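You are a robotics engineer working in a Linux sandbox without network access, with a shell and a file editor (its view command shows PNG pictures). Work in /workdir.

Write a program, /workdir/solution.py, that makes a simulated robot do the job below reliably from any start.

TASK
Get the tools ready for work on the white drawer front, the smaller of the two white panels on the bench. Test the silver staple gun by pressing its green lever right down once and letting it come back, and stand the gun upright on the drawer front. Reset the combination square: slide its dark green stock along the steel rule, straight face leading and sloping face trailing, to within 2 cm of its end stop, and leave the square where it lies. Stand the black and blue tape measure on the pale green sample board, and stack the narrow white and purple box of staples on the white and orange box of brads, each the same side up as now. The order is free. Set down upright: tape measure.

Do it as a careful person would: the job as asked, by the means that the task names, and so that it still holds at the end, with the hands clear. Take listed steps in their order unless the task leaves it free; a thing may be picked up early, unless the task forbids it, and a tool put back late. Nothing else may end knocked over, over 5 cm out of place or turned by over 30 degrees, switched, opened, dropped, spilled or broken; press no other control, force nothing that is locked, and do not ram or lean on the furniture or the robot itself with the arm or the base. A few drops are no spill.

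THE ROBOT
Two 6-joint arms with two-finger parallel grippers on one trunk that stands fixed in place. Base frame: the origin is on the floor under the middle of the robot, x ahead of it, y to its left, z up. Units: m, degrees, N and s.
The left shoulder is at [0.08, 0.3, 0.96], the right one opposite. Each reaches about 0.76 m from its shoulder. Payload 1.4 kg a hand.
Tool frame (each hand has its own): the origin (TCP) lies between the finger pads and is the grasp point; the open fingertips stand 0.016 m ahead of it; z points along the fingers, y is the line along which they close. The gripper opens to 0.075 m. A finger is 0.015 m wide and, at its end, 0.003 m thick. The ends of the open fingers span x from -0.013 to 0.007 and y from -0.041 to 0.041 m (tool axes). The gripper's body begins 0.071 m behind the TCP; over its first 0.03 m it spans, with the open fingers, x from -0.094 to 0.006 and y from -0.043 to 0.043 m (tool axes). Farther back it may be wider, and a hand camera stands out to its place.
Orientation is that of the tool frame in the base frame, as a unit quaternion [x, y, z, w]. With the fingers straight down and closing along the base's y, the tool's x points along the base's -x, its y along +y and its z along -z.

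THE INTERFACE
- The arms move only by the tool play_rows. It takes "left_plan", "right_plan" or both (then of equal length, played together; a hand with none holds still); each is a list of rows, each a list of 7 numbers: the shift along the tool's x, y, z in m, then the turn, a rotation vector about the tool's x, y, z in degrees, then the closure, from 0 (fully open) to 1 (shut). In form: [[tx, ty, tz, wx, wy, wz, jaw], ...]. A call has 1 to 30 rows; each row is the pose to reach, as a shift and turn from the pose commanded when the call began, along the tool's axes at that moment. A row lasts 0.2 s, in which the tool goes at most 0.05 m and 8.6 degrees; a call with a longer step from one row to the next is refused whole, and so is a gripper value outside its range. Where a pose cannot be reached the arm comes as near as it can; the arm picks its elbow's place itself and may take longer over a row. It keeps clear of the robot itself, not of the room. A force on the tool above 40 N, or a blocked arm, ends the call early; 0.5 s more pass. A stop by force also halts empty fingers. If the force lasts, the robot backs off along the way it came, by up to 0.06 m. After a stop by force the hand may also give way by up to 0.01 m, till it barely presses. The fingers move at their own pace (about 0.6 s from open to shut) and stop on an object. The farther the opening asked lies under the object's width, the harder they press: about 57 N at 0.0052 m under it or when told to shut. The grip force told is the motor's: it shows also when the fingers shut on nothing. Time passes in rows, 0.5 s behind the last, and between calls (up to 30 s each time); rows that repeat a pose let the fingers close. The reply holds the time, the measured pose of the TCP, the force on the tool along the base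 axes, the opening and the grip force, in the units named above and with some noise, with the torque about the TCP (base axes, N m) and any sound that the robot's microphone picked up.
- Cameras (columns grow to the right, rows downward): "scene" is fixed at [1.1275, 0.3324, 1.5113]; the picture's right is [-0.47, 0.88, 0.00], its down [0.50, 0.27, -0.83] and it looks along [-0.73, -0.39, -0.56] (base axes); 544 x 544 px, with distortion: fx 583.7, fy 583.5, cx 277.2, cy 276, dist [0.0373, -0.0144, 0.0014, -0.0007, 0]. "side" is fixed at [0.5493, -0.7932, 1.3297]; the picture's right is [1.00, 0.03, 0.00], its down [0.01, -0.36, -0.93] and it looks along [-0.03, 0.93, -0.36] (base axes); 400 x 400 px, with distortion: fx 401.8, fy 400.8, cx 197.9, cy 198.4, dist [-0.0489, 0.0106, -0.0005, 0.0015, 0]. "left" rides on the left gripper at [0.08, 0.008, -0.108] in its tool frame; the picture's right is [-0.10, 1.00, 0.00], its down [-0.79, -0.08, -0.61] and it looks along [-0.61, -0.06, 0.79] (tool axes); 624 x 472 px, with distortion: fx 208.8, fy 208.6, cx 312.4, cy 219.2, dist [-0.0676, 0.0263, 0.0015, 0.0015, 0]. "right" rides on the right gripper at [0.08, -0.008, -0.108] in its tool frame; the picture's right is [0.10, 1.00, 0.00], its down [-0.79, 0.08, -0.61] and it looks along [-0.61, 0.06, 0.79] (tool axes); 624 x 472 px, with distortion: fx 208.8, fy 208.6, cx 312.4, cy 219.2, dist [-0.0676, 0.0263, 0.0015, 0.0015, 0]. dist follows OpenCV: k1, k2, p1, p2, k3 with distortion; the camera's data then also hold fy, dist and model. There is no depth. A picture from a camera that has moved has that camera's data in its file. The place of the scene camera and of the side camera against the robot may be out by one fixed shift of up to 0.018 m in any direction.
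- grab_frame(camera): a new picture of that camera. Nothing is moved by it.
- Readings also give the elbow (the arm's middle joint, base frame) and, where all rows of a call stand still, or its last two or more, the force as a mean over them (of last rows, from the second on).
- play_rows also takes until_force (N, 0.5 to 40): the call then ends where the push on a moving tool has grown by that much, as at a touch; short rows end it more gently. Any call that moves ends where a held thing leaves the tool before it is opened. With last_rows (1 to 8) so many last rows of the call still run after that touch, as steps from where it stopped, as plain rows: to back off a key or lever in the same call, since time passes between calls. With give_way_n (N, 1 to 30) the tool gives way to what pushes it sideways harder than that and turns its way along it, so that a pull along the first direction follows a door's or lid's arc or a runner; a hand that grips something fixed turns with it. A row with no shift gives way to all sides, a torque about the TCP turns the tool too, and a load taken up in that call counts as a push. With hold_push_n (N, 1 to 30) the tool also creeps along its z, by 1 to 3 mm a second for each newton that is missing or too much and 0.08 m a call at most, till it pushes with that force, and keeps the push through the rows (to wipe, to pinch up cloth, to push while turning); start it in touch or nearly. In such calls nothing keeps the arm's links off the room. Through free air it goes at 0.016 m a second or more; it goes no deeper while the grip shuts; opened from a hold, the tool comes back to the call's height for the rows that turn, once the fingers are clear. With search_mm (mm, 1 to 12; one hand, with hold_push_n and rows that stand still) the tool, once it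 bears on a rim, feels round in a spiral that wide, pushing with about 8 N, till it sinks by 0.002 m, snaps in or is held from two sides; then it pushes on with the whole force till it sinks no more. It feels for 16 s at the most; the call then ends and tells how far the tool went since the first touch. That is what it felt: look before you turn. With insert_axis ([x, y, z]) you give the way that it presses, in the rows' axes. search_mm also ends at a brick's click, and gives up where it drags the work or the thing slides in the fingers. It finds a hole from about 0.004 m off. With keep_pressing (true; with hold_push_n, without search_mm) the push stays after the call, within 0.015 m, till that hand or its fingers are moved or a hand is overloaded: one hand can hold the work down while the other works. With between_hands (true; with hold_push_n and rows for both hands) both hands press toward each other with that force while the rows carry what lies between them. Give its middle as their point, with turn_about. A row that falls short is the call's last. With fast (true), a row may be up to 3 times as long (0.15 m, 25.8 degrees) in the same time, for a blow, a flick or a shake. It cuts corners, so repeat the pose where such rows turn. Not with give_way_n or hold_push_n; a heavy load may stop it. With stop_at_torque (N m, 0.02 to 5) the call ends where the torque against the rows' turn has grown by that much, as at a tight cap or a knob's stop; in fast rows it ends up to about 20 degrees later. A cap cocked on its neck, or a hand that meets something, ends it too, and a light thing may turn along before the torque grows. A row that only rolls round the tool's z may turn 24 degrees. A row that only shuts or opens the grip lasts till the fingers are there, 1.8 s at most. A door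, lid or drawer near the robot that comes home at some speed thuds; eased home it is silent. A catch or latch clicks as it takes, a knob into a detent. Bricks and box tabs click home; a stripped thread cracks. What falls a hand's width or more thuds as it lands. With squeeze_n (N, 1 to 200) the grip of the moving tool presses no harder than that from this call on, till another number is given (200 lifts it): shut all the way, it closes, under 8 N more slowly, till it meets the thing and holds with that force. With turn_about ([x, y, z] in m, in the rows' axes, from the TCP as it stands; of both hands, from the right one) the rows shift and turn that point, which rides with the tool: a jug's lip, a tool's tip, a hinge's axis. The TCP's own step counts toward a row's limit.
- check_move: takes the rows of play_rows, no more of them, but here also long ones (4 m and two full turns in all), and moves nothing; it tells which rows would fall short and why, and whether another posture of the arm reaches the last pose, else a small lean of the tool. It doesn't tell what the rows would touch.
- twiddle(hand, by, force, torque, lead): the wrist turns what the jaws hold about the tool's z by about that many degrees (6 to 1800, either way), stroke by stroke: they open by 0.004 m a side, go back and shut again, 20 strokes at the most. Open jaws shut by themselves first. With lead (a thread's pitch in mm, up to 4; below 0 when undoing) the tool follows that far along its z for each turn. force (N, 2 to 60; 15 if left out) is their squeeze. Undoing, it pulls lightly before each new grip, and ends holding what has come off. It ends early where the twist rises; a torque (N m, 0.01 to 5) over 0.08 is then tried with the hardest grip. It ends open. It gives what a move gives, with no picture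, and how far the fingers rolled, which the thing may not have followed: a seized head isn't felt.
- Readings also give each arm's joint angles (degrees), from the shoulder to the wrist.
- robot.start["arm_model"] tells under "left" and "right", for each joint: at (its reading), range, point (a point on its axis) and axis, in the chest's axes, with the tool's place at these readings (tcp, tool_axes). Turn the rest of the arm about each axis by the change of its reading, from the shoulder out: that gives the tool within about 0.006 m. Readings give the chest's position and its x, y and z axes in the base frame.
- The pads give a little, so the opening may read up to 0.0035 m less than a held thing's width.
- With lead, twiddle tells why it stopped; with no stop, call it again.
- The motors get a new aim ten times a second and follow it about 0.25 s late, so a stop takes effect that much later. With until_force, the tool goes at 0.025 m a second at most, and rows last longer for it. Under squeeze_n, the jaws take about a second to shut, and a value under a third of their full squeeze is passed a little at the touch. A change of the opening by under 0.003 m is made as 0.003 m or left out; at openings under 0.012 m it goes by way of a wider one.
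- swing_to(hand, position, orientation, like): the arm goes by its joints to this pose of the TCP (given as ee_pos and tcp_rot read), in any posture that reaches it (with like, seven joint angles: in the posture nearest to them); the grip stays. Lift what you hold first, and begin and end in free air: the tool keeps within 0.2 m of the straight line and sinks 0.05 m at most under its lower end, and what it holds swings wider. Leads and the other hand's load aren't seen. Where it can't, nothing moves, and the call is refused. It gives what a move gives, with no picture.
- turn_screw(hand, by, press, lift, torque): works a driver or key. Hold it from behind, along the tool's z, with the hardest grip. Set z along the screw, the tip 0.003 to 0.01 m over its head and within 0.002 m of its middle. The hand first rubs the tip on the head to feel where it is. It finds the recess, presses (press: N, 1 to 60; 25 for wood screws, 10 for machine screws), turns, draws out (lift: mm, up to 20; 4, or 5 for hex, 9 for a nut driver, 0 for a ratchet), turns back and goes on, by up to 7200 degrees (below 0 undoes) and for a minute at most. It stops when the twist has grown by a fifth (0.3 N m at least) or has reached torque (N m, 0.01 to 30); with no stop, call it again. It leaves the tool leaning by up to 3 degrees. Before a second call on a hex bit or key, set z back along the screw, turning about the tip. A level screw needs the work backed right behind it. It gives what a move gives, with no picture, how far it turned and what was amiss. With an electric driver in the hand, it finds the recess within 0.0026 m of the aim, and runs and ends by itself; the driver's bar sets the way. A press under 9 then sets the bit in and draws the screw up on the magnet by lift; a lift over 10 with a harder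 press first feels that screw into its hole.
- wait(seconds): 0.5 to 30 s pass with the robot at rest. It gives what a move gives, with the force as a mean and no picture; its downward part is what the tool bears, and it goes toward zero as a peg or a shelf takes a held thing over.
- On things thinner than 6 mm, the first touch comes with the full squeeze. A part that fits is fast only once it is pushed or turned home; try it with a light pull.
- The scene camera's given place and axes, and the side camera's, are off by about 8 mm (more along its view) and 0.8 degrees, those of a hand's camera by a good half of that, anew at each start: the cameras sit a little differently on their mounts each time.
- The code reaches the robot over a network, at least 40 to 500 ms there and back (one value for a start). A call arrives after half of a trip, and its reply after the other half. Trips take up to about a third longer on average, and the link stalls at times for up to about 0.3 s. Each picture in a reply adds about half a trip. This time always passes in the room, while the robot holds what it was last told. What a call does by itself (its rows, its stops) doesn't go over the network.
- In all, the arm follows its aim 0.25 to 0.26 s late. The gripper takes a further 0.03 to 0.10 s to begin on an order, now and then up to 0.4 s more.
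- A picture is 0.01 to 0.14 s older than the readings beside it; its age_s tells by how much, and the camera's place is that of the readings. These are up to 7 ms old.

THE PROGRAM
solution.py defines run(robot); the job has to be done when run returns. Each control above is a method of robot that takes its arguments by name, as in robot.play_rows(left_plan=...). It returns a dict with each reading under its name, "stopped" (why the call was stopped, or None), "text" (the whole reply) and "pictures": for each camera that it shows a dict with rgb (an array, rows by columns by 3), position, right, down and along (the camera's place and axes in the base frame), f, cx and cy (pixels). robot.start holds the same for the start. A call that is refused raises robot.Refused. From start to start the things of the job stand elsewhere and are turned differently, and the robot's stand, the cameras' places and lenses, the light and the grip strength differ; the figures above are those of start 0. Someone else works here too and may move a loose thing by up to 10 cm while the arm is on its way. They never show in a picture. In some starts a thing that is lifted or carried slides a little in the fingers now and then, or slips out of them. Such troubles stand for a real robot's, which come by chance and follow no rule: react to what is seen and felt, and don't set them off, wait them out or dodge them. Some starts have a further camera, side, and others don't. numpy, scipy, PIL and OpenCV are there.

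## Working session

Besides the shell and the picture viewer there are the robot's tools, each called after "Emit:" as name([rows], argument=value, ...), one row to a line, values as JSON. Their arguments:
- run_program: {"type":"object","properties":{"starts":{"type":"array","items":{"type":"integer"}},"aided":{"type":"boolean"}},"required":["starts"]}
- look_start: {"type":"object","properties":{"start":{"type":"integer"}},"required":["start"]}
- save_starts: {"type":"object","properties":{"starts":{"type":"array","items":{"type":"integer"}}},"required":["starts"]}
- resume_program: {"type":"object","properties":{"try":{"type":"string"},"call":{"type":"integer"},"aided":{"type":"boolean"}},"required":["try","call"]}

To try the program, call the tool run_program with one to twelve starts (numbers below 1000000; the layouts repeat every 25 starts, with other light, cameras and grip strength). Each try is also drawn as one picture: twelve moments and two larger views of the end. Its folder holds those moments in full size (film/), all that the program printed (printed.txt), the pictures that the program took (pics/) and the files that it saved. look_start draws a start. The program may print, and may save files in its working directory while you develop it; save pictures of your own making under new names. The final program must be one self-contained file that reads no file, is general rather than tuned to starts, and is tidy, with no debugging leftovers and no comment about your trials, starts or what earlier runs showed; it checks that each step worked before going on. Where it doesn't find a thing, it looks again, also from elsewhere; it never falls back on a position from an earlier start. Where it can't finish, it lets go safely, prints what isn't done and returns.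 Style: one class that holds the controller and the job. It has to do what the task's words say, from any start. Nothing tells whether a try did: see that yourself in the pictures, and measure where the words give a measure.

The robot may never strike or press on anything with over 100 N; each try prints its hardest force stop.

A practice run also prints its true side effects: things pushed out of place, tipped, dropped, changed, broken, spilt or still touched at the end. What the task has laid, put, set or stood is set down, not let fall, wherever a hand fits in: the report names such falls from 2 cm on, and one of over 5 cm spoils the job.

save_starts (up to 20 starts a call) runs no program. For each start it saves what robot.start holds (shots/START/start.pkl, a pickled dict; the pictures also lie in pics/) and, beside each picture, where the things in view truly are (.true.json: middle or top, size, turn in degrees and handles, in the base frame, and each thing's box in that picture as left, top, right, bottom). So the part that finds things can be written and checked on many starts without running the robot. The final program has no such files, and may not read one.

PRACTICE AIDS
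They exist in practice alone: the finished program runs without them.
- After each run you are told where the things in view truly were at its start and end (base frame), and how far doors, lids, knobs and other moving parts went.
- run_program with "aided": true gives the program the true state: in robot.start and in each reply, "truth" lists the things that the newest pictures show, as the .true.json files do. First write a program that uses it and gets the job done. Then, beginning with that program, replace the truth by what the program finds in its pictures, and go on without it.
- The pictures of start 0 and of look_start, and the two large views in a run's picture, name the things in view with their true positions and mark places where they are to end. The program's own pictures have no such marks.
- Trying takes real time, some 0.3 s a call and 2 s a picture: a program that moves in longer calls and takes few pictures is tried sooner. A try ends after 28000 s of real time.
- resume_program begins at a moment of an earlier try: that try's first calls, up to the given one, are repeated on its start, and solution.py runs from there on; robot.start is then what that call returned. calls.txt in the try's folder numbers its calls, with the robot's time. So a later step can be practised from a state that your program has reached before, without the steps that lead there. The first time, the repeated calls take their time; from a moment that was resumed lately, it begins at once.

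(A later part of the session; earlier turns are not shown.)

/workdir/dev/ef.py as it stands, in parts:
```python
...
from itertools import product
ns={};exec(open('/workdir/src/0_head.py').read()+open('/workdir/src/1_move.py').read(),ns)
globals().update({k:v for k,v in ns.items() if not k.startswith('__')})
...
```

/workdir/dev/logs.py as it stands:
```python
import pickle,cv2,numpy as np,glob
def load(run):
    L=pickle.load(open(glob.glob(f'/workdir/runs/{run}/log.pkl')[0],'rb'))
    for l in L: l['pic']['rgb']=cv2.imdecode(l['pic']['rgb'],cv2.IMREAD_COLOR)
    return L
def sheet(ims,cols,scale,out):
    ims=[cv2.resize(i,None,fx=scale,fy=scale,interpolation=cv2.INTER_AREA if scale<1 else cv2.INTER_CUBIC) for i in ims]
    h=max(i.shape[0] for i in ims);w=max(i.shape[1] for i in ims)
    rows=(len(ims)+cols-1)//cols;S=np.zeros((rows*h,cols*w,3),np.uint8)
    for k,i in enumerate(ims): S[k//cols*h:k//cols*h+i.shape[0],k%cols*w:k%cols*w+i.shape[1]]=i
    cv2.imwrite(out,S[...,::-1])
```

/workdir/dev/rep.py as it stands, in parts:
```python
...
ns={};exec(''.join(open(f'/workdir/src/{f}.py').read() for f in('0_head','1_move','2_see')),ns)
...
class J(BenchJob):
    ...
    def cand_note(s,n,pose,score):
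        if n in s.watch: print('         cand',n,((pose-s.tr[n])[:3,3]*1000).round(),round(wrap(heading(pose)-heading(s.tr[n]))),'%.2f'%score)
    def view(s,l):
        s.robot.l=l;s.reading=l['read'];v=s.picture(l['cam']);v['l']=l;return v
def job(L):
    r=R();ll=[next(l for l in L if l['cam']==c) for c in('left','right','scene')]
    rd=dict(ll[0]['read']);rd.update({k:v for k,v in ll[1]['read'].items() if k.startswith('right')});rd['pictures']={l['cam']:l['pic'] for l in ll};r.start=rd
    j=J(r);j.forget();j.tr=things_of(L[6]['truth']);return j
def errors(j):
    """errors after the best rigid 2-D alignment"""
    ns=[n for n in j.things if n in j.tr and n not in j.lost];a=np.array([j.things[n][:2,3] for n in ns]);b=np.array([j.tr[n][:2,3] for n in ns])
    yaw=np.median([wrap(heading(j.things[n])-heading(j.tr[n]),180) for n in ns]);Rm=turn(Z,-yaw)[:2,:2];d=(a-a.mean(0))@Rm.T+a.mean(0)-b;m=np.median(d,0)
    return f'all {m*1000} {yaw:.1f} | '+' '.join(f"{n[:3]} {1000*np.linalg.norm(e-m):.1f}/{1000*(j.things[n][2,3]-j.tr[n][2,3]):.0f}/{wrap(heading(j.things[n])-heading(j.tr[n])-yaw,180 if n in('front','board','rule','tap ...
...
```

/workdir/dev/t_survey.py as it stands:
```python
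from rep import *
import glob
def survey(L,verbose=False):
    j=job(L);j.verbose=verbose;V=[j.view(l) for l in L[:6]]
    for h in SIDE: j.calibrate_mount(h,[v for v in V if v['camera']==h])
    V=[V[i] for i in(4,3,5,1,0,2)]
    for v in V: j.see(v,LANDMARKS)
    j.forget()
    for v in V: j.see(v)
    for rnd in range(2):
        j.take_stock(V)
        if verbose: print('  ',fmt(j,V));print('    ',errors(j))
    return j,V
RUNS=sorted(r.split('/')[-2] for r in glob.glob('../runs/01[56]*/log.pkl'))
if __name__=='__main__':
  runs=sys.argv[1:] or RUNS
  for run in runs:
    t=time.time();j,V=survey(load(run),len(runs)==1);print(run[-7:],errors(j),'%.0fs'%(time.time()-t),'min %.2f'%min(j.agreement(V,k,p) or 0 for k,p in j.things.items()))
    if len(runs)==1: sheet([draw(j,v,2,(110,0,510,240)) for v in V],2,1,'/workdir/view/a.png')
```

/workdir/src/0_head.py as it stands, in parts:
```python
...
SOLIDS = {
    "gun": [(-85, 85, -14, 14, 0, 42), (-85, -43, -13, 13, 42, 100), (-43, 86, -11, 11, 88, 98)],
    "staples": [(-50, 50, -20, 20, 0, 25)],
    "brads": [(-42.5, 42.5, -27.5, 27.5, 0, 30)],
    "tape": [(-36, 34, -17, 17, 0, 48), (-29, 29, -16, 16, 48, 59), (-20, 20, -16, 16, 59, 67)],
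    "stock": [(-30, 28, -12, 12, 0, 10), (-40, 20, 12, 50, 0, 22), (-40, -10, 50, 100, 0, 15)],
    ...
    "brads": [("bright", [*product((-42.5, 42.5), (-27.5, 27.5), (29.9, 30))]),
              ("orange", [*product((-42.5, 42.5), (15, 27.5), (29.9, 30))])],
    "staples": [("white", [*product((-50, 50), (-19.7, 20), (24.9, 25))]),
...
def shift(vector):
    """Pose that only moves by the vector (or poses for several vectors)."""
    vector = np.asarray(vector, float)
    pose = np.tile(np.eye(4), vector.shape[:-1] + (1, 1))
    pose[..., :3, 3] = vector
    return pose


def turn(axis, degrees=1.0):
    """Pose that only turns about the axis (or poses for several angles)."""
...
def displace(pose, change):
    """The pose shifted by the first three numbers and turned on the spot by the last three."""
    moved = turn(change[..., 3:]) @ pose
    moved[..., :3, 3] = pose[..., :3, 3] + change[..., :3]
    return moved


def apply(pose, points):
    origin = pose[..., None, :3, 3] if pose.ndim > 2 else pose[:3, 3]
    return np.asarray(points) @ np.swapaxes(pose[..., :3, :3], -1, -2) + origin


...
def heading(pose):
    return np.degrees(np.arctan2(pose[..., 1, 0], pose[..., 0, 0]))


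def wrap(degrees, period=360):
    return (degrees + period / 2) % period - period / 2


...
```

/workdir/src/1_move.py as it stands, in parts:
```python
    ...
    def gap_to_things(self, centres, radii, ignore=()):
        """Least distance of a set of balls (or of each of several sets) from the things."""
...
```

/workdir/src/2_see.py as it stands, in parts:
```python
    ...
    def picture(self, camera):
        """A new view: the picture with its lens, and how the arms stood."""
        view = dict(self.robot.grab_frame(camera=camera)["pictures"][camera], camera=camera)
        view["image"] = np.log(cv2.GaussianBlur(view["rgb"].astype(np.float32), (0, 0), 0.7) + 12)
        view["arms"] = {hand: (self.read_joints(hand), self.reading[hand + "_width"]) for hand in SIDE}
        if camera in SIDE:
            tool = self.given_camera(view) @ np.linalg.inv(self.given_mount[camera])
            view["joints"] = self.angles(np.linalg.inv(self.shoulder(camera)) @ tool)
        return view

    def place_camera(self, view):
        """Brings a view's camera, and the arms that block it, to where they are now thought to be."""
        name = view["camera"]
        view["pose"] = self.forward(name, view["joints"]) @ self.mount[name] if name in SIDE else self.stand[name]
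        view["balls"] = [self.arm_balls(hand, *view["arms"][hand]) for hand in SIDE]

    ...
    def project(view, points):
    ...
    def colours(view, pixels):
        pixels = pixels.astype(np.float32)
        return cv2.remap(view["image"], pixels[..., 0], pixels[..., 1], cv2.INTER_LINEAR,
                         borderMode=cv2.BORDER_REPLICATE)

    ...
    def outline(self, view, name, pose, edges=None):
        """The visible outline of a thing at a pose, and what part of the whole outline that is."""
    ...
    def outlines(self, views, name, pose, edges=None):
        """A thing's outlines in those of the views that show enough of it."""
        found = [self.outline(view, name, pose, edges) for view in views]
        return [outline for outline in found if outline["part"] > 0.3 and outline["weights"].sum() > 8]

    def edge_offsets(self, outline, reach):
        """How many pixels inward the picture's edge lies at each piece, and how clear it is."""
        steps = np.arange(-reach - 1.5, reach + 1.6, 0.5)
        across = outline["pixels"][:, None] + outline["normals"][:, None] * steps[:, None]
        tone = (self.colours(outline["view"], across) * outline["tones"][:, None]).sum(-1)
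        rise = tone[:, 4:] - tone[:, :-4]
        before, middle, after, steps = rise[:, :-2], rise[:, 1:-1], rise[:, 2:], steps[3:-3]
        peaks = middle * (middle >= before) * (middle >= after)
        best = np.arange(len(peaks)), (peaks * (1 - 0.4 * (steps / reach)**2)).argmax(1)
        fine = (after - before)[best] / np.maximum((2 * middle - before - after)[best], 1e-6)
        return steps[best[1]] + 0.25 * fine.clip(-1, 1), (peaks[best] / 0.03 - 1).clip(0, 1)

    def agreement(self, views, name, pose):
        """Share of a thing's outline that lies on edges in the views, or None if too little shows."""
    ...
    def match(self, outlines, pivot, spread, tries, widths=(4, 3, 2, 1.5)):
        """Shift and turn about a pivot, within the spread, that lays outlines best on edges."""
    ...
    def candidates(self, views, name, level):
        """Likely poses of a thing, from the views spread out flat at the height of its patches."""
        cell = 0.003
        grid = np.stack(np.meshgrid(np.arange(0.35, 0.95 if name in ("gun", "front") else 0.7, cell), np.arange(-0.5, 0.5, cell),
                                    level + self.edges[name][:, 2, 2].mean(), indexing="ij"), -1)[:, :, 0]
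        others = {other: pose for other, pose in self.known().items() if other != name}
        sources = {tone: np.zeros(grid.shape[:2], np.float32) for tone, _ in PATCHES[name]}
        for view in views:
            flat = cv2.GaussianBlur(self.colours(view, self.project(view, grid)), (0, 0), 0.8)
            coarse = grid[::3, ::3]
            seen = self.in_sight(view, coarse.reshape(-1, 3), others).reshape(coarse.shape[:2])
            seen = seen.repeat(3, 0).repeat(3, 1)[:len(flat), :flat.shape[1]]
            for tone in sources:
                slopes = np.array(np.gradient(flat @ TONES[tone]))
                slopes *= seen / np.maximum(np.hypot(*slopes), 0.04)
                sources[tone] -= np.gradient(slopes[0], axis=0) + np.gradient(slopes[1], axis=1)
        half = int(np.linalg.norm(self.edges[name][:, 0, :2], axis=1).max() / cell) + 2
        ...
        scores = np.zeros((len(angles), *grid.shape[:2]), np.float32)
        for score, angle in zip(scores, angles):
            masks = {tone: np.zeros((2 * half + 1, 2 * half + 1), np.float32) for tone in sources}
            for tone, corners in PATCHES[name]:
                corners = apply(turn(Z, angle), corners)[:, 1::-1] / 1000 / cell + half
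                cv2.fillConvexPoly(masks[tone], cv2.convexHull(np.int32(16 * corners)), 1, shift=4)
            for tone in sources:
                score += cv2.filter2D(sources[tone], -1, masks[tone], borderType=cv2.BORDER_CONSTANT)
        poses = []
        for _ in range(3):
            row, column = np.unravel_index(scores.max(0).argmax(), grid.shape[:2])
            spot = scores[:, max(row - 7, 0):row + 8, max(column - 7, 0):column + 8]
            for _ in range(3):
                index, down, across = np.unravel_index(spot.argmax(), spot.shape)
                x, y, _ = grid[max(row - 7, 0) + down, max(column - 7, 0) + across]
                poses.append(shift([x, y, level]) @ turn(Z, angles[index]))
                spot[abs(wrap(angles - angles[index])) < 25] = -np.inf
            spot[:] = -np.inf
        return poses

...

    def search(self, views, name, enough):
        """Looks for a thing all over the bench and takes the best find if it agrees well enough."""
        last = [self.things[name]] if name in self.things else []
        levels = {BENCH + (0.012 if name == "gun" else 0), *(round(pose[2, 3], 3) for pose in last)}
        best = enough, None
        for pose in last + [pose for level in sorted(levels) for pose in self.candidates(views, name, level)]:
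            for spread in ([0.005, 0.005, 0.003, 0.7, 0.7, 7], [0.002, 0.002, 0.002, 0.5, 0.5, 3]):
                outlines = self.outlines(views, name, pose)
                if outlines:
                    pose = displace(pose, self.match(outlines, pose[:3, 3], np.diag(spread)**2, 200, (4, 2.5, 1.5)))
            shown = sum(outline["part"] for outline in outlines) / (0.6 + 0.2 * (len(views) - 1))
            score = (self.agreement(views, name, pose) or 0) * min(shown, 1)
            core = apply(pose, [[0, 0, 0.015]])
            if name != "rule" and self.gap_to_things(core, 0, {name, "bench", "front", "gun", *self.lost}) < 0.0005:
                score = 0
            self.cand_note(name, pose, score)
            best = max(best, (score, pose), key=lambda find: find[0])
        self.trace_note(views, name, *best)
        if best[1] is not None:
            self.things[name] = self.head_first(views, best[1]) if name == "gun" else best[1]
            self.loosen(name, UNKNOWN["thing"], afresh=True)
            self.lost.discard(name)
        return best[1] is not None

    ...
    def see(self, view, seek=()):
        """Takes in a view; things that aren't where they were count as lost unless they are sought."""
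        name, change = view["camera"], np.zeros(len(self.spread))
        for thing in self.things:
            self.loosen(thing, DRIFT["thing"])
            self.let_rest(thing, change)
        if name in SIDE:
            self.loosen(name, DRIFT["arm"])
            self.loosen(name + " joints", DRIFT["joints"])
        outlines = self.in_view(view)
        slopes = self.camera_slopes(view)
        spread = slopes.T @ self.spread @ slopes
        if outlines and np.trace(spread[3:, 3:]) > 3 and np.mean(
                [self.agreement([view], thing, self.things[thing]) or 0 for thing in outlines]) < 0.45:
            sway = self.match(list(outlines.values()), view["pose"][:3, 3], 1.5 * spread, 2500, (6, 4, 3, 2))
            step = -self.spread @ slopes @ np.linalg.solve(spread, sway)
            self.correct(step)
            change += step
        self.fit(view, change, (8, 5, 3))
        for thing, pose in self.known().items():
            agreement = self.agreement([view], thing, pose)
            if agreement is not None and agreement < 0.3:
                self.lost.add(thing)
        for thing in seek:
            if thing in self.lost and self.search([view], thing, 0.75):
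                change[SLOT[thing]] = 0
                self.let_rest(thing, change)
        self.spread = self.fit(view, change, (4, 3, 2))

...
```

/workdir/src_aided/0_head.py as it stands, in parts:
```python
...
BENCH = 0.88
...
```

View /workdir/view/a.png

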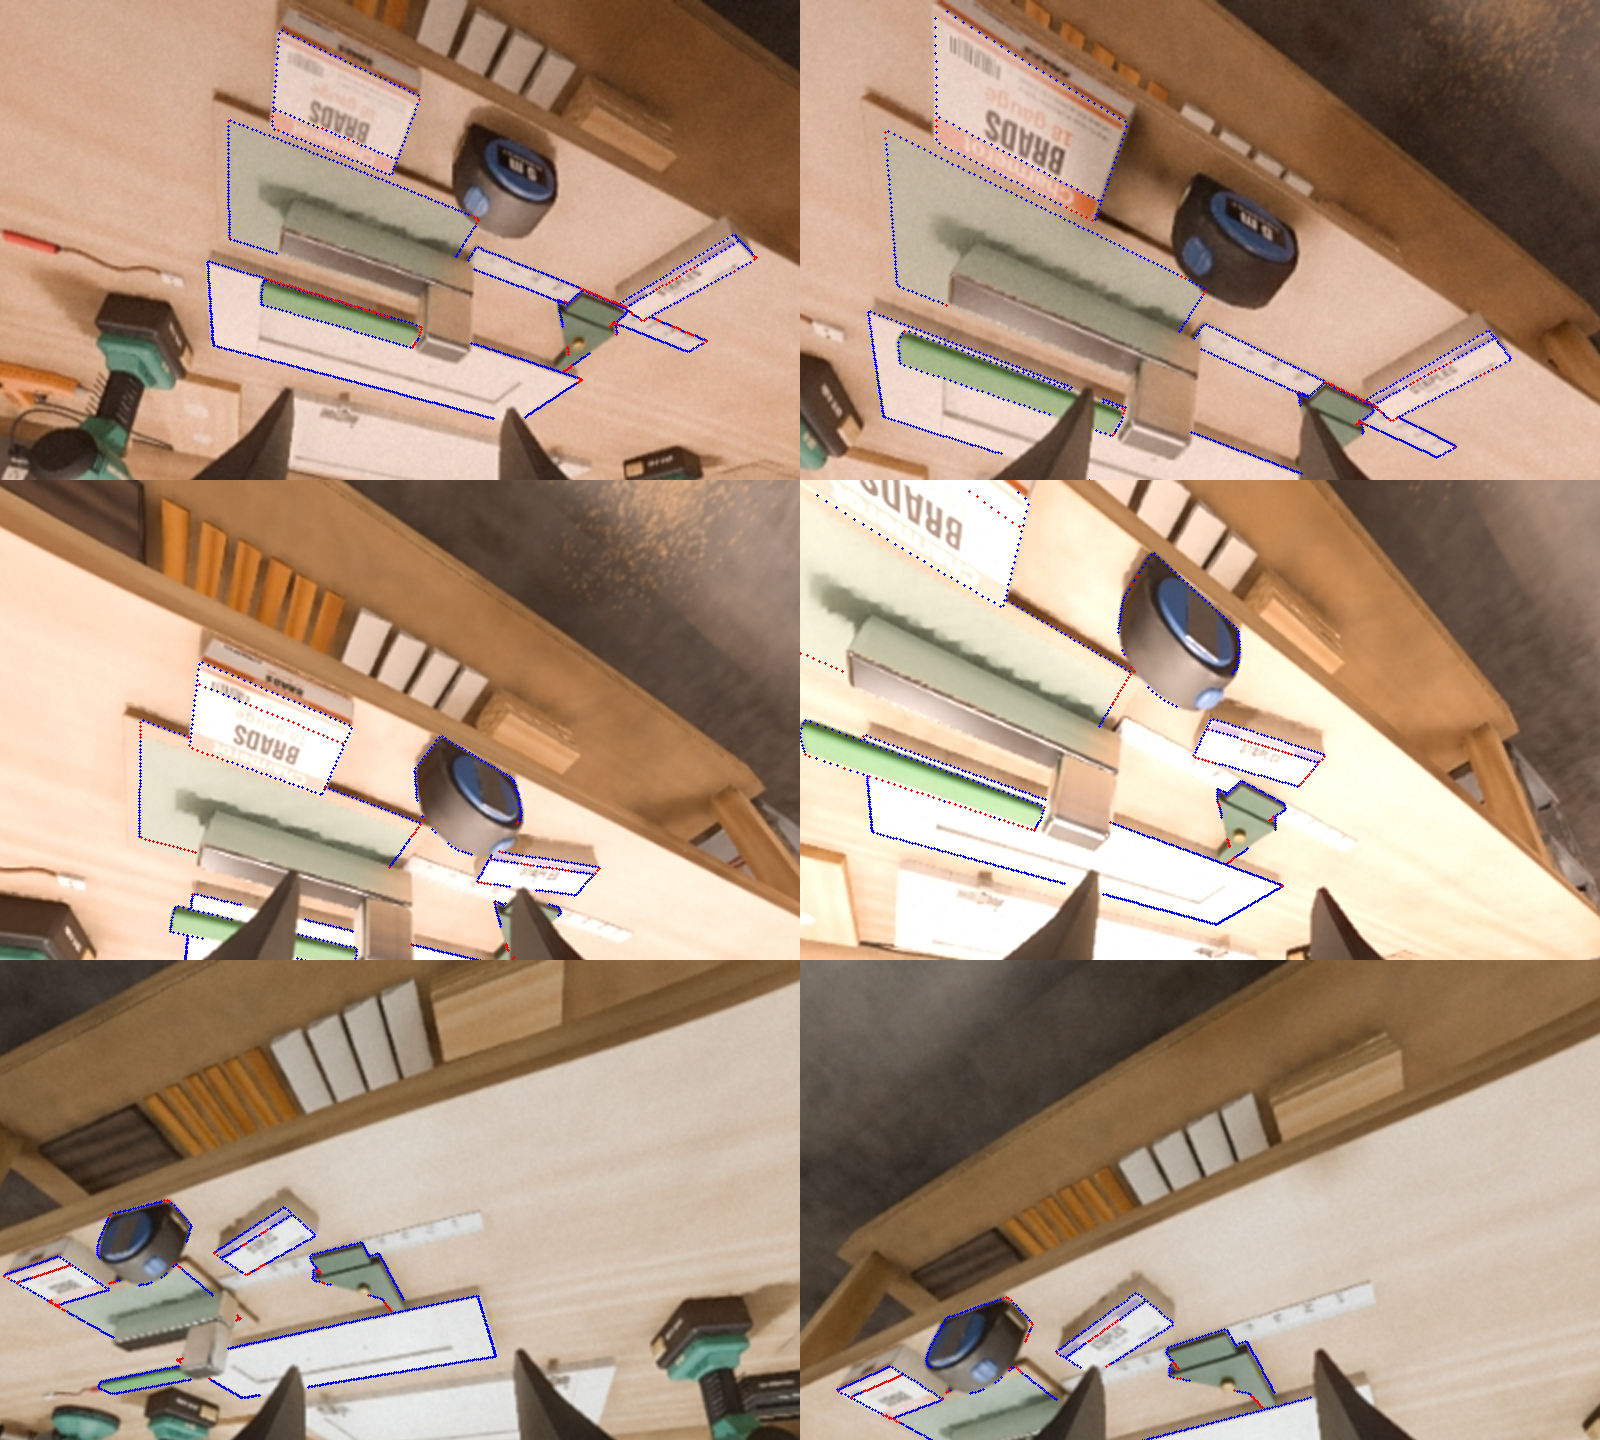

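```bash
cd /workdir; python - <<'E'
s=open('src/0_head.py').read()
s=s.replace('''(15, 27.5), (29.9, 30))])],''','''(15, 27.5), (29.9, 30))]),
              ("dark", [*product((-19.5, 19.5), (-1.5, 12), (29.9, 30))])],''')
open('src/0_head.py','w').write(s)
E
cd dev; cat > t_var.py <<'E'
from rep import *
F=pickle.load(open('fits.pkl','rb'));rng=np.random.default_rng(0);D=[]
for run in F:
    L=load(run);j=job(L);j.lost=set()
    for f in F[run][:6]:
        v=j.view(L[f['i']]);j.things=dict(f['things']);j.place_camera(v);v['pose']=f['cam']
        for n in SOLIDS:
            tr=j.things[n];ws=[tr@shift([*rng.normal(0,.02,2),0])@turn(Z,rng.normal(0,15)) for _ in range(3)]+[tr@shift([0,.012,0])@turn(Z,180 if n=='brads' else 0)]
            for k,p in enumerate([tr]+ws):
                for o in j.outlines([v],n,p): D.append((run,n,k,o))
V={id(d[3]['view']):d[3]['view'] for d in D}
def agree(o,sm,th):
    reach=4;steps=np.arange(-reach-1.5,reach+1.6,.5);tone=(j.colours(o['view'],o['pixels'][:,None]+o['normals'][:,None]*steps[:,None])*o['tones'][:,None]).sum(-1)
    tone=cv2.blur(tone,(1,sm));rise=tone[:,4:]-tone[:,:-4];b,m,a,steps=rise[:,:-2],rise[:,1:-1],rise[:,2:],steps[3:-3];pk=m*(m>=b)*(m>=a);best=np.arange(len(pk)),(pk*(1-.4*(steps/reach)**2)).argmax(1)
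    off=steps[best[1]]+.25*((a-b)[best]/np.maximum((2*m-a-b)[best],1e-6)).clip(-1,1);al=1.5+.15/np.linalg.norm(o['points']-o['view']['pose'][:3,3],axis=1)
    return np.average((pk[best]/th-1).clip(0,1)*(al-abs(off)).clip(0,1),weights=o['weights'])
for alpha in(0,.2,.4):
    for v in V.values():
        b=cv2.GaussianBlur(v['rgb'].astype(np.float32),(0,0),.7);v['image']=(np.log(b+12)-alpha*np.log(280-b))/(1+2*alpha)
    for sm,th in((1,.03),(5,.03),(5,.018),(9,.018)):
        S={}
        for run,n,k,o in D: S.setdefault((n,min(k,1)),{}).setdefault((run,k),[]).append((agree(o,sm,th),o['weights'].sum()))
        g=lambda n,k:[np.average(np.array(x)[:,0],weights=np.array(x)[:,1]) for x in S[n,k].values()]
        print(alpha,sm,th,' '.join(f'{n[:3]} {min(g(n,0)):.2f}/{np.median(g(n,0)):.2f}|{np.median(g(n,1)):.2f}/{max(g(n,1)):.2f}' for n in SOLIDS))
E
python t_var.py
```

```text
0 1 0.03 gun 0.63/0.92|0.10/0.24 sta 0.68/0.82|0.17/0.41 bra 0.60/0.86|0.17/0.54 tap 0.68/0.75|0.15/0.37 sto 0.74/0.80|0.14/0.49 fro 0.94/0.98|0.17/0.28 boa 0.44/0.96|0.14/0.25 rul 0.84/0.87|0.10/0.20
0 5 0.03 gun 0.64/0.94|0.10/0.26 sta 0.72/0.85|0.15/0.41 bra 0.62/0.89|0.16/0.58 tap 0.74/0.79|0.14/0.41 sto 0.75/0.83|0.15/0.48 fro 0.95/0.98|0.17/0.28 boa 0.45/0.97|0.13/0.25 rul 0.84/0.88|0.08/0.20
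0 5 0.018 gun 0.64/0.94|0.12/0.28 sta 0.75/0.88|0.19/0.50 bra 0.70/0.92|0.19/0.66 tap 0.78/0.81|0.18/0.42 sto 0.79/0.84|0.18/0.51 fro 0.95/0.99|0.19/0.30 boa 0.63/0.99|0.16/0.27 rul 0.86/0.88|0.12/0.21
0 9 0.018 gun 0.64/0.95|0.11/0.31 sta 0.80/0.90|0.18/0.52 bra 0.71/0.94|0.19/0.70 tap 0.81/0.84|0.17/0.49 sto 0.80/0.86|0.18/0.52 fro 0.96/0.99|0.18/0.29 boa 0.64/0.99|0.16/0.28 rul 0.85/0.87|0.11/0.20
0.2 1 0.03 gun 0.62/0.92|0.09/0.24 sta 0.69/0.83|0.17/0.40 bra 0.65/0.87|0.17/0.56 tap 0.67/0.74|0.14/0.36 sto 0.74/0.80|0.14/0.47 fro 0.94/0.98|0.17/0.28 boa 0.65/0.95|0.14/0.25 rul 0.85/0.87|0.10/0.20
0.2 5 0.03 gun 0.63/0.94|0.09/0.26 sta 0.73/0.86|0.15/0.42 bra 0.69/0.91|0.15/0.59 tap 0.73/0.80|0.12/0.40 sto 0.74/0.82|0.14/0.45 fro 0.95/0.99|0.17/0.29 boa 0.66/0.97|0.13/0.24 rul 0.86/0.88|0.09/0.19
0.2 5 0.018 gun 0.63/0.94|0.11/0.29 sta 0.76/0.89|0.18/0.49 bra 0.72/0.93|0.19/0.67 tap 0.78/0.82|0.16/0.43 sto 0.78/0.84|0.17/0.49 fro 0.96/0.99|0.18/0.30 boa 0.83/0.99|0.15/0.32 rul 0.86/0.88|0.11/0.20
0.2 9 0.018 gun 0.65/0.95|0.11/0.33 sta 0.81/0.92|0.18/0.53 bra 0.73/0.94|0.19/0.71 tap 0.80/0.86|0.16/0.49 sto 0.80/0.85|0.18/0.50 fro 0.97/0.99|0.18/0.30 boa 0.84/0.99|0.16/0.32 rul 0.86/0.87|0.11/0.20
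0.4 1 0.03 gun 0.62/0.92|0.08/0.25 sta 0.70/0.84|0.16/0.39 bra 0.66/0.87|0.17/0.56 tap 0.66/0.74|0.13/0.36 sto 0.73/0.81|0.14/0.45 fro 0.94/0.98|0.17/0.29 boa 0.73/0.95|0.14/0.28 rul 0.85/0.87|0.10/0.20
0.4 5 0.03 gun 0.63/0.94|0.08/0.26 sta 0.74/0.86|0.15/0.42 bra 0.70/0.91|0.15/0.60 tap 0.72/0.79|0.11/0.39 sto 0.73/0.82|0.13/0.43 fro 0.96/0.99|0.17/0.30 boa 0.75/0.97|0.13/0.28 rul 0.86/0.88|0.09/0.19
0.4 5 0.018 gun 0.63/0.94|0.10/0.29 sta 0.77/0.89|0.18/0.49 bra 0.72/0.93|0.18/0.67 tap 0.77/0.82|0.15/0.42 sto 0.78/0.84|0.17/0.48 fro 0.96/0.99|0.17/0.30 boa 0.86/0.98|0.15/0.33 rul 0.87/0.88|0.11/0.20
0.4 9 0.018 gun 0.64/0.95|0.09/0.33 sta 0.82/0.92|0.18/0.53 bra 0.73/0.94|0.19/0.71 tap 0.79/0.86|0.15/0.49 sto 0.79/0.85|0.17/0.49 fro 0.97/0.99|0.18/0.31 boa 0.87/0.99|0.15/0.34 rul 0.86/0.88|0.11/0.20
```

```bash
cd /workdir; python - <<'E'
s=open('src/2_see.py').read()
s=s.replace('''        view["image"] = np.log(cv2.GaussianBlur(view["rgb"].astype(np.float32), (0, 0), 0.7) + 12)
''','''        smooth = cv2.GaussianBlur(view["rgb"].astype(np.float32), (0, 0), 0.7)
        view["image"] = 0.7 * np.log(smooth + 12) - 0.15 * np.log(280 - smooth)  # opens up the highlights
''')
s=s.replace('''        tone = (self.colours(outline["view"], across) * outline["tones"][:, None]).sum(-1)
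''','''        tone = cv2.blur((self.colours(outline["view"], across) * outline["tones"][:, None]).sum(-1), (1, 5))
''').replace("(peaks[best] / 0.03 - 1)","(peaks[best] / 0.02 - 1)")
s=s.replace('''        cell = 0.003
        grid''','''        if name == "rule":  # it runs through the stock
            slides = np.arange(-0.11, 0.12, 0.015)[:, None] * X
            return list(self.things["stock"] @ shift(slides)) if "stock" in self.things else []
        cell = 0.003
        grid''')
s=s.replace("for _ in range(3):\n                index","for _ in range(6 if name == \"tape\" else 3):  # the tape's heading hardly shows when flat\n                index")
s=s.replace("< 25] = -np.inf","< 16] = -np.inf")
a=s.index('    def search(');b=s.index('        self.trace_note')
s=s[:a]+'''    def refine(self, views, name, pose, deviations):
        """A likely pose of a thing, moved to fit the views, with a score from 0 to 1."""
        outlines = self.outlines(views, name, pose)
        if not outlines:
            return 0, pose
        pose = displace(pose, self.match(outlines, pose[:3, 3], np.diag(deviations)**2, 200, (4, 2.5, 1.5)))
        shown = sum(outline["part"] for outline in outlines) / (0.4 + 0.2 * len(views))
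        taken = name != "rule" and self.gap_to_things(
            apply(pose, [0.015 * Z]), 0, {name, "bench", "front", "gun", *self.lost}) < 0.0005
        self.cand_note(name, pose, self.agreement(views, name, pose) or 0)
        return (not taken) * min(shown, 1) * (self.agreement(views, name, pose) or 0), pose

    def search(self, views, name, enough):
        """Looks for a thing all over the bench and takes the best find if it agrees well enough."""
        last = [self.things[name]] if name in self.things else []
        levels = {BENCH + (0.012 if name == "gun" else 0), *(round(pose[2, 3], 3) for pose in last)}
        finds = [(0, pose) for pose in last + sum((self.candidates(views, name, z) for z in levels), [])]
        for deviations, count in (([0.005, 0.005, 0.003, 0.7, 0.7, 7], 4), ([0.003, 0.003, 0.002, 0.5, 0.5, 4], 2),
                                  ([0.002, 0.002, 0.001, 0.3, 0.3, 2], 1)):
            finds = sorted((self.refine(views, name, pose, deviations) for _, pose in finds),
                           key=lambda find: -find[0])[:count]
        best = finds[0] if finds and finds[0][0] > enough else (enough, None)
'''+s[b:]
s=s.replace("{BENCH + (0.012 if name == \"gun\" else 0),","{round(BENCH + 0.012 * (name == \"gun\"), 3),")
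open('src/2_see.py','w').write(s)
E
cd dev; python t_survey.py
```

```text
_start0 all [-0.1 -2.3] -0.4 | gun 3.2/-0/0.1 sta 1.0/0/-0.3 sto 0.6/0/-0.1 fro 2.9/-0/0.1 bra 0.1/-0/0.4 tap 0.8/0/-1.3 boa 0.3/0/-0.1 rul 0.6/-0/0.2 lost  8s min 0.72
_start7 all [-1.3 -1.6] 0.1 | gun 3.4/-0/0.0 fro 2.7/-0/0.3 sta 1.4/0/-0.3 sto 1.2/0/0.1 bra 0.2/0/-0.0 tap 1.0/0/0.6 boa 0.4/-0/-0.3 rul 123.3/0/-0.1 lost  8s min 0.73
_start1 all [-6.7  2.7] 0.7 | gun 2.3/-0/0.1 sta 1.3/0/-0.1 sto 0.6/0/0.0 fro 1.1/-0/-0.0 bra 0.7/0/0.1 tap 0.7/0/0.5 boa 0.3/0/-0.1 rul 103.4/-0/-0.0 lost  7s min 0.73
start13 all [ 1.3 -1.5] -0.2 | gun 2.4/-0/-0.0 sta 1.1/0/-0.0 fro 1.6/-0/-0.2 sto 1.2/0/0.0 bra 0.2/-0/0.4 tap 0.7/0/0.5 boa 0.2/0/0.0 rul 1.2/-0/-0.0 lost  8s min 0.84
start15 all [-5.1  3.9] 0.5 | gun 2.2/-0/0.2 sta 0.4/0/0.1 sto 1.4/0/-0.6 fro 1.9/-0/0.5 bra 0.2/-0/-0.1 boa 0.5/0/-0.0 rul 0.2/-0/0.0 tap 5.3/5/-0.8 lost  8s min 0.52
start18 all [-2.   0.2] -0.0 | gun 3.1/-0/0.4 sto 2.3/-0/-0.7 fro 2.4/-0/-0.0 sta 0.8/0/0.2 bra 0.6/-0/0.1 tap 1.3/0/-1.2 boa 1.0/0/-0.0 rul 0.5/-0/0.0 lost  7s min 0.81
start19 all [ 0.8 -4.3] -0.3 | gun 3.0/-0/-0.1 sta 2.1/0/-0.1 fro 2.9/0/0.3 sto 0.7/0/-0.4 bra 0.5/-0/0.3 tap 0.6/0/-0.3 boa 0.7/-0/0.1 rul 1.1/-0/0.2 lost  8s min 0.84
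_start2 all [ 3.3 -1.1] 0.1 | gun 2.7/-0/0.3 sta 1.1/-0/-0.0 sto 1.1/0/-0.2 fro 2.0/-0/-0.1 bra 0.2/-0/0.1 tap 0.3/0/0.8 boa 0.5/0/-0.0 rul 1.0/-0/0.0 lost  8s min 0.84
start20 all [-3.2  0.4] 0.2 | gun 3.9/-0/-0.1 sta 1.2/-0/0.6 sto 1.6/0/-0.4 fro 2.8/-0/0.1 bra 0.2/0/0.2 tap 0.9/0/1.0 boa 0.4/0/-0.2 rul 124.0/-0/-0.1 lost  7s min 0.76
_start3 all [-3.3  3.8] 0.4 | gun 4.0/-0/-0.2 sta 1.5/-0/-0.1 fro 3.5/0/0.2 sto 1.0/0/-0.5 bra 0.4/0/0.3 tap 0.5/-0/0.3 boa 0.4/0/-0.1 rul 1.3/-0/0.1 lost  8s min 0.86
_start5 all [-2.2 -2.8] -0.4 | gun 2.9/-0/0.1 sta 0.8/0/-0.0 sto 1.0/0/-0.2 fro 2.2/0/-0.2 bra 0.1/-0/0.3 tap 0.8/0/-0.5 boa 0.3/0/0.0 rul 0.5/-0/0.2 lost  9s min 0.83
_start8 all [-2.1  6.1] 1.0 | gun 3.0/0/0.3 sta 1.2/0/0.2 fro 2.7/-0/-0.2 sto 1.1/0/-0.3 bra 0.3/-0/0.5 tap 1.2/-0/0.1 boa 0.4/-0/-0.1 rul 78.6/-0/-0.1 lost  10s min 0.78
_start9 all [2.1 1.3] 0.4 | gun 3.6/-0/-0.1 sta 0.7/0/0.2 fro 2.3/0/0.1 sto 2.4/0/-0.5 bra 0.2/0/0.2 tap 0.9/-0/-0.1 boa 0.4/-0/-0.1 rul 0.6/-0/0.1 lost  10s min 0.83
```

```bash
cd /workdir; python - <<'E'
s=open('src/2_see.py').read()
s=s.replace('''        """A likely pose of a thing, moved to fit the views, with a score from 0 to 1."""''','''        """A likely pose of a thing moved to fit the views: the evidence for it, its agreement, the pose."""''')
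s=s.replace("            return 0, pose\n","            return -1, 0, pose\n")
s=s.replace('''        return (not taken) * min(shown, 1) * (self.agreement(views, name, pose) or 0), pose
''','''        agreement = 0 if taken else self.agreement(views, name, pose) or 0
        return (agreement - 0.15) * np.sqrt(shown), agreement * min(shown, 1), pose
''')
s=s.replace("finds = [(0, pose) for pose in last","finds = [(0, 0, pose) for pose in last").replace("for _, pose in finds),","for _, _, pose in finds),")
s=s.replace("best = finds[0] if finds and finds[0][0] > enough else (enough, None)","best = finds[0][1:] if finds and finds[0][1] > enough else (enough, None)")
open('src/2_see.py','w').write(s)
E
cd dev; cat > t_b.py <<'E'
from t_survey import *
run='016_start15';J.watch=('tape',);j,V=survey(load(run));print(errors(j));j.lost.add('tape')
print([ (np.round((p-j.tr['tape'])[:2,3]*1000).tolist(),round(wrap(heading(p)-heading(j.tr['tape']),180))) for p in j.candidates(V,'tape',BENCH)])
E
python t_b.py | cut -c1-600 | awk '/cand/{c++; if($NF<0.3) next} {print}'
```

```text
         cand tape [ 7. 12. -3.] 72 0.31
         cand tape [ 86. 171.  -2.] 44 0.35
         cand tape [123. 173.  -4.] -34 0.35
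         cand tape [122. 157.   1.] 86 0.32
         cand tape [113. 169.   3.] -50 0.40
         cand tape [ 88. 170.   1.] 43 0.32
         cand tape [ 7. 11. -3.] 71 0.31
         cand tape [-5. 15. -1.] 12 0.35
         cand tape [-4.  8. -0.] 12 0.34
         cand tape [ 7. 11. -3.] 72 0.32
         cand tape [ 5.  8. -2.] 57 0.35
         cand tape [ 4. 12. -2.] 73 0.34
         cand tape [-8.  5.  6.] -6 0.46
         cand tape [ 86. 171.  -6.] 44 0.33
         cand tape [ 82. 174.  -7.] -107 0.45
         cand tape [124. 158.  -8.] -8 0.35
         cand tape [118. 187.   3.] -80 0.32
         cand tape [122. 158.   1.] 84 0.32
         cand tape [-5.  3.  3.] 0 0.90
         cand tape [ 2.  6. -1.] 52 0.39
         cand tape [ 6. 12. -2.] 72 0.32
         cand tape [-5.  4.  2.] 1 0.93
         cand tape [0. 5. 0.] 51 0.40
all [-5.1  3.8] 0.5 | gun 2.0/-0/0.2 sta 0.5/0/0.0 sto 1.4/0/-0.6 fro 2.0/-0/0.4 bra 0.5/-0/-0.1 boa 0.3/0/-0.1 rul 0.3/-0/-0.0 tap 0.6/2/0.4 lost 
[([-14.0, 45.0], 20), ([-20.0, 48.0], 0), ([-11.0, 45.0], 40), ([-5.0, 24.0], 60), ([-5.0, 24.0], 80), ([-14.0, 24.0], -30), ([61.0, 147.0], 0), ([79.0, 168.0], 40), ([64.0, 150.0], -20), ([79.0, 168.0], 90), ([58.0, 162.0], -40), ([73.0, 162.0], -70), ([139.0, 153.0], 0), ([145.0, 156.0], 20), ([145.0, 174.0], -20), ([121.0, 171.0], -80), ([124.0, 168.0], 80), ([142.0, 174.0], -40)]
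```

```bash
cd /workdir; python - <<'E'
s=open('src/2_see.py').read()
s=s.replace("self.project(view, grid)), (0, 0), 0.8)","self.project(view, grid)), (0, 0), BLUR if name == \"tape\" else 0.8)")
open('src/2_see.py','w').write(s)
E
cd dev; cat > t_b.py <<'E'
from rep import *
F=pickle.load(open('fits.pkl','rb'));R_={}
for run in F:
    L=load(run);j=job(L);j.lost={'tape'};V=[]
    for f in F[run][:6]:
        v=j.view(L[f['i']]);j.things=dict(f['things']);j.place_camera(v);v['pose']=f['cam'];V.append(v)
    for b in(3,5,7):
        ns['BLUR']=b
        for k,W in enumerate((V,V[3:],V[:3])):
            c=j.candidates(W,'tape',BENCH);d=[np.linalg.norm((p-j.tr['tape'])[:2,3])*1000 for p in c];a=[abs(wrap(heading(p)-heading(j.tr['tape']),180)) for p in c];i=np.argmin(np.array(d)+a)
            R_.setdefault((b,k),[]).append(f'{i//6}:{d[i]:.0f}/{a[i]:.0f}')
for k,v in R_.items(): print(k,*v)
E
python t_b.py
```

```text
(3, 0) 0:15/0 0:11/5 1:14/0 1:3/10 1:2/10 0:6/1 0:5/9 1:12/0 1:6/8 1:6/8 1:6/12 1:3/3 0:9/1
(3, 1) 0:19/0 0:20/5 0:16/0 0:15/0 0:15/10 0:35/9 2:5/9 0:19/0 2:7/8 0:22/8 1:18/2 1:5/33 2:16/9
(3, 2) 0:30/10 1:12/5 1:18/0 2:19/10 2:19/10 2:11/1 2:7/1 0:40/0 2:11/8 1:14/8 1:16/8 2:3/3 2:15/1
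(5, 0) 0:9/0 0:11/5 0:9/10 0:5/10 0:4/10 0:6/1 1:8/9 2:8/10 1:7/2 1:9/8 1:10/2 1:3/3 1:8/9
(5, 1) 1:21/10 2:15/5 0:16/10 0:6/0 0:10/0 0:38/9 1:11/1 0:16/10 2:7/8 0:21/8 1:22/8 2:28/3 2:178/1
(5, 2) 0:32/10 1:13/5 0:39/0 2:18/10 1:19/10 0:17/1 0:61/1 2:14/10 2:13/2 1:12/8 1:13/2 1:3/3 0:30/1
(7, 0) 1:8/10 0:11/5 0:8/10 0:6/10 2:8/10 1:8/1 0:17/11 1:13/10 2:15/2 1:10/8 1:9/2 0:14/3 1:8/9
(7, 1) 1:24/10 1:13/5 1:18/10 0:6/0 0:10/10 1:38/11 1:4/1 2:18/10 1:7/8 0:17/8 1:21/12 2:22/3 2:16/11
(7, 2) 0:32/10 1:12/5 0:39/10 0:43/0 0:43/0 2:14/1 0:48/11 0:39/10 2:20/2 0:36/2 0:26/2 0:27/3 0:27/9
```

```bash
cd /workdir; python - <<'E'
s=open('src/2_see.py').read()
s=s.replace("BLUR if name","4 if name")
s=s.replace('''        poses = []
        for _ in range(3):''','''        if name not in ("front", "board"):
            above = (grid * [1, 1, 0] + (level + 0.022) * Z)[..., None, :]
            scores[:, self.gap_to_things(above, 0, {name, "bench", "front", *self.lost}) < 0.005] = -np.inf
        poses = []
        for _ in range(3):''')
a=s.index('        taken = name != "rule"');b=s.index('        self.cand_note')
s=s[:a]+s[b:]
s=s.replace("agreement = 0 if taken else self.agreement","agreement = self.agreement")
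s=s.replace('''        for deviations, count in (([0.005, 0.005, 0.003, 0.7, 0.7, 7], 4), ([0.003, 0.003, 0.002, 0.5, 0.5, 4], 2),''','''        wide = 0.012 if name == "tape" else 0.005
        for deviations, count in (([wide, wide, 0.002, 0.7, 0.7, 7], 5), ([0.004, 0.004, 0.002, 0.5, 0.5, 6], 2),''').replace("np.diag(deviations)**2, 200, (4, 2.5, 1.5)","np.diag(deviations)**2, 200, (5, 3, 2, 1.5)")
open('src/2_see.py','w').write(s)
E
cd dev; sed -i 's/for l in L\[:6\]\]/for l in L[:7]]/; s/(4,3,5,1,0,2)\]/(4,3,5,1,0,2,6)]/; s/^    for v in V: j.see(v,LANDMARKS)/    for v in V[:6]: j.see(v,LANDMARKS)/' t_survey.py; sed -i "s/'min %.2f'%min/fmt(j,V[6:]),'min %.2f'%min/" t_survey.py; (python t_survey.py $(ls ../runs | grep -E "015|016_start1" ) > /tmp/a.txt &  python t_survey.py $(ls ../runs | grep -E "016_start[23589]") > /tmp/b.txt; wait); cat /tmp/a.txt /tmp/b.txt | cut -d'|' -f2
```

```text
 gun 2.8/0/-0.1 sta 0.9/-0/-0.3 sto 0.6/-0/-0.1 fro 1.5/-0/0.2 bra 0.1/0/0.4 tap 0.9/0/-1.4 boa 0.3/0/0.1 rul 1.6/1/0.3 lost  8s gun 0.99 sta 0.63 sto 0.02 fro 0.88 bra 0.94 tap 0.06 boa 0.86 rul 0.88 min 0.66
 gun 1.7/0/0.1 sto 1.4/0/-0.0 fro 1.1/-0/0.4 sta 1.1/-0/-0.2 bra 0.4/-0/0.0 tap 1.1/0/0.3 boa 0.6/1/-0.2 rul 0.5/0/-0.1 lost  9s gun 0.58 sto 0.92 fro 1.00 sta 0.73 bra 0.91 tap 0.55 boa 0.94 rul 0.93 min 0.86
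 gun 1.6/-0/0.1 sta 0.5/0/-0.1 sto 1.4/0/-0.1 fro 0.3/-0/-0.1 bra 0.5/0/0.1 tap 0.2/0/0.4 boa 0.6/0/-0.1 rul 0.2/0/0.1 lost  8s gun 0.99 sto 0.78 fro 1.00 boa 0.56 rul 0.52 min 0.78
 gun 1.7/-0/-0.0 sta 0.8/0/0.0 fro 1.1/0/-0.0 sto 1.2/0/-0.0 bra 0.2/0/0.4 tap 1.1/0/0.6 boa 0.2/-0/-0.0 rul 0.9/0/0.0 lost  9s gun 0.91 sta 0.78 fro 1.00 sto 0.95 bra 0.97 tap 0.63 boa 1.00 rul 0.41 min 0.82
 gun 2.0/0/0.2 sta 1.4/-0/0.0 fro 2.2/0/0.5 sto 1.1/0/-0.7 bra 0.8/0/-0.1 tap 0.1/0/0.3 boa 0.2/-0/-0.1 rul 0.6/0/-0.0 lost  9s gun 0.03 sta 0.56 fro 0.41 sto 0.38 bra 0.21 tap 0.01 boa 0.25 rul 0.04 min 0.76
 gun 2.2/0/0.0 fro 0.8/-0/0.0 sta 0.3/-0/0.0 sto 2.5/0/-0.8 bra 0.1/-0/0.0 tap 1.3/0/-1.5 boa 0.4/0/-0.0 rul 0.5/0/-0.2 lost  9s gun 0.99 fro 1.00 sta 0.85 sto 0.63 bra 0.98 tap 0.41 boa 1.00 rul 0.82 min 0.78
 gun 0.8/0/-0.1 fro 0.7/-0/0.1 sta 0.9/-0/-0.3 sto 1.4/0/-0.3 bra 0.4/-0/0.1 tap 1.2/0/0.1 boa 0.2/0/-0.0 rul 0.3/0/0.0 lost  9s gun 0.98 fro 1.00 sta 0.78 sto 0.93 bra 0.94 tap 0.78 boa 1.00 rul 0.95 min 0.84
 gun 2.5/0/0.2 sta 1.0/0/-0.1 sto 1.1/-0/-0.2 fro 3.0/0/-0.6 bra 0.3/0/0.1 tap 0.4/0/0.8 boa 0.7/-0/0.0 rul 1.0/-0/-0.0 lost  9s gun 0.05 sta 0.15 sto 0.59 fro 0.86 bra 0.08 tap 0.08 boa 0.24 rul 0.19 min 0.65
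 gun 1.3/0/-0.0 sta 2.5/-1/-0.1 sto 1.3/0/0.1 fro 0.6/-0/-0.1 bra 0.1/-0/0.1 tap 1.6/0/1.4 boa 0.0/-0/-0.1 rul 0.3/-0/0.0 lost  9s gun 1.00 sta 0.64 sto 0.92 fro 0.95 bra 0.99 tap 0.51 boa 0.97 rul 0.98 min 0.66
 gun 2.3/-0/-0.2 sta 1.1/0/-0.1 fro 2.5/0/0.2 sto 1.0/0/-0.5 bra 0.1/0/0.2 tap 0.7/0/0.2 boa 0.1/0/-0.1 rul 0.9/0/0.1 lost  9s gun 0.94 fro 1.00 sto 0.90 boa 0.28 rul 0.58 min 0.86
 gun 1.7/-0/0.1 sta 1.0/0/-0.0 sto 0.9/0/-0.3 fro 1.4/0/-0.1 bra 0.2/0/0.3 tap 0.5/0/-0.6 boa 0.5/0/0.0 rul 0.8/-0/0.2 lost  10s gun 1.00 sto 0.52 fro 1.00 bra 0.89 tap 0.73 boa 0.99 rul 0.74 min 0.65
 gun 2.8/0/0.4 sta 0.8/0/0.2 sto 0.9/0/-0.3 fro 2.7/0/-0.1 bra 0.4/0/0.6 tap 1.0/0/-0.1 boa 0.6/0/-0.0 rul 0.8/0/0.0 lost  13s gun 0.11 sta 0.03 sto 0.01 fro 0.01 bra 0.18 tap 0.05 boa 0.00 rul 0.07 min 0.68
 gun 1.4/0/-0.1 sta 0.5/-0/0.1 fro 0.1/-0/0.1 sto 2.5/0/-0.5 bra 0.2/-0/0.2 tap 0.9/0/-0.4 boa 0.4/0/-0.1 rul 0.7/0/0.1 lost  11s gun 1.00 sta 0.83 fro 1.00 sto 0.61 bra 0.98 tap 0.36 boa 1.00 rul 0.88 min 0.77
```

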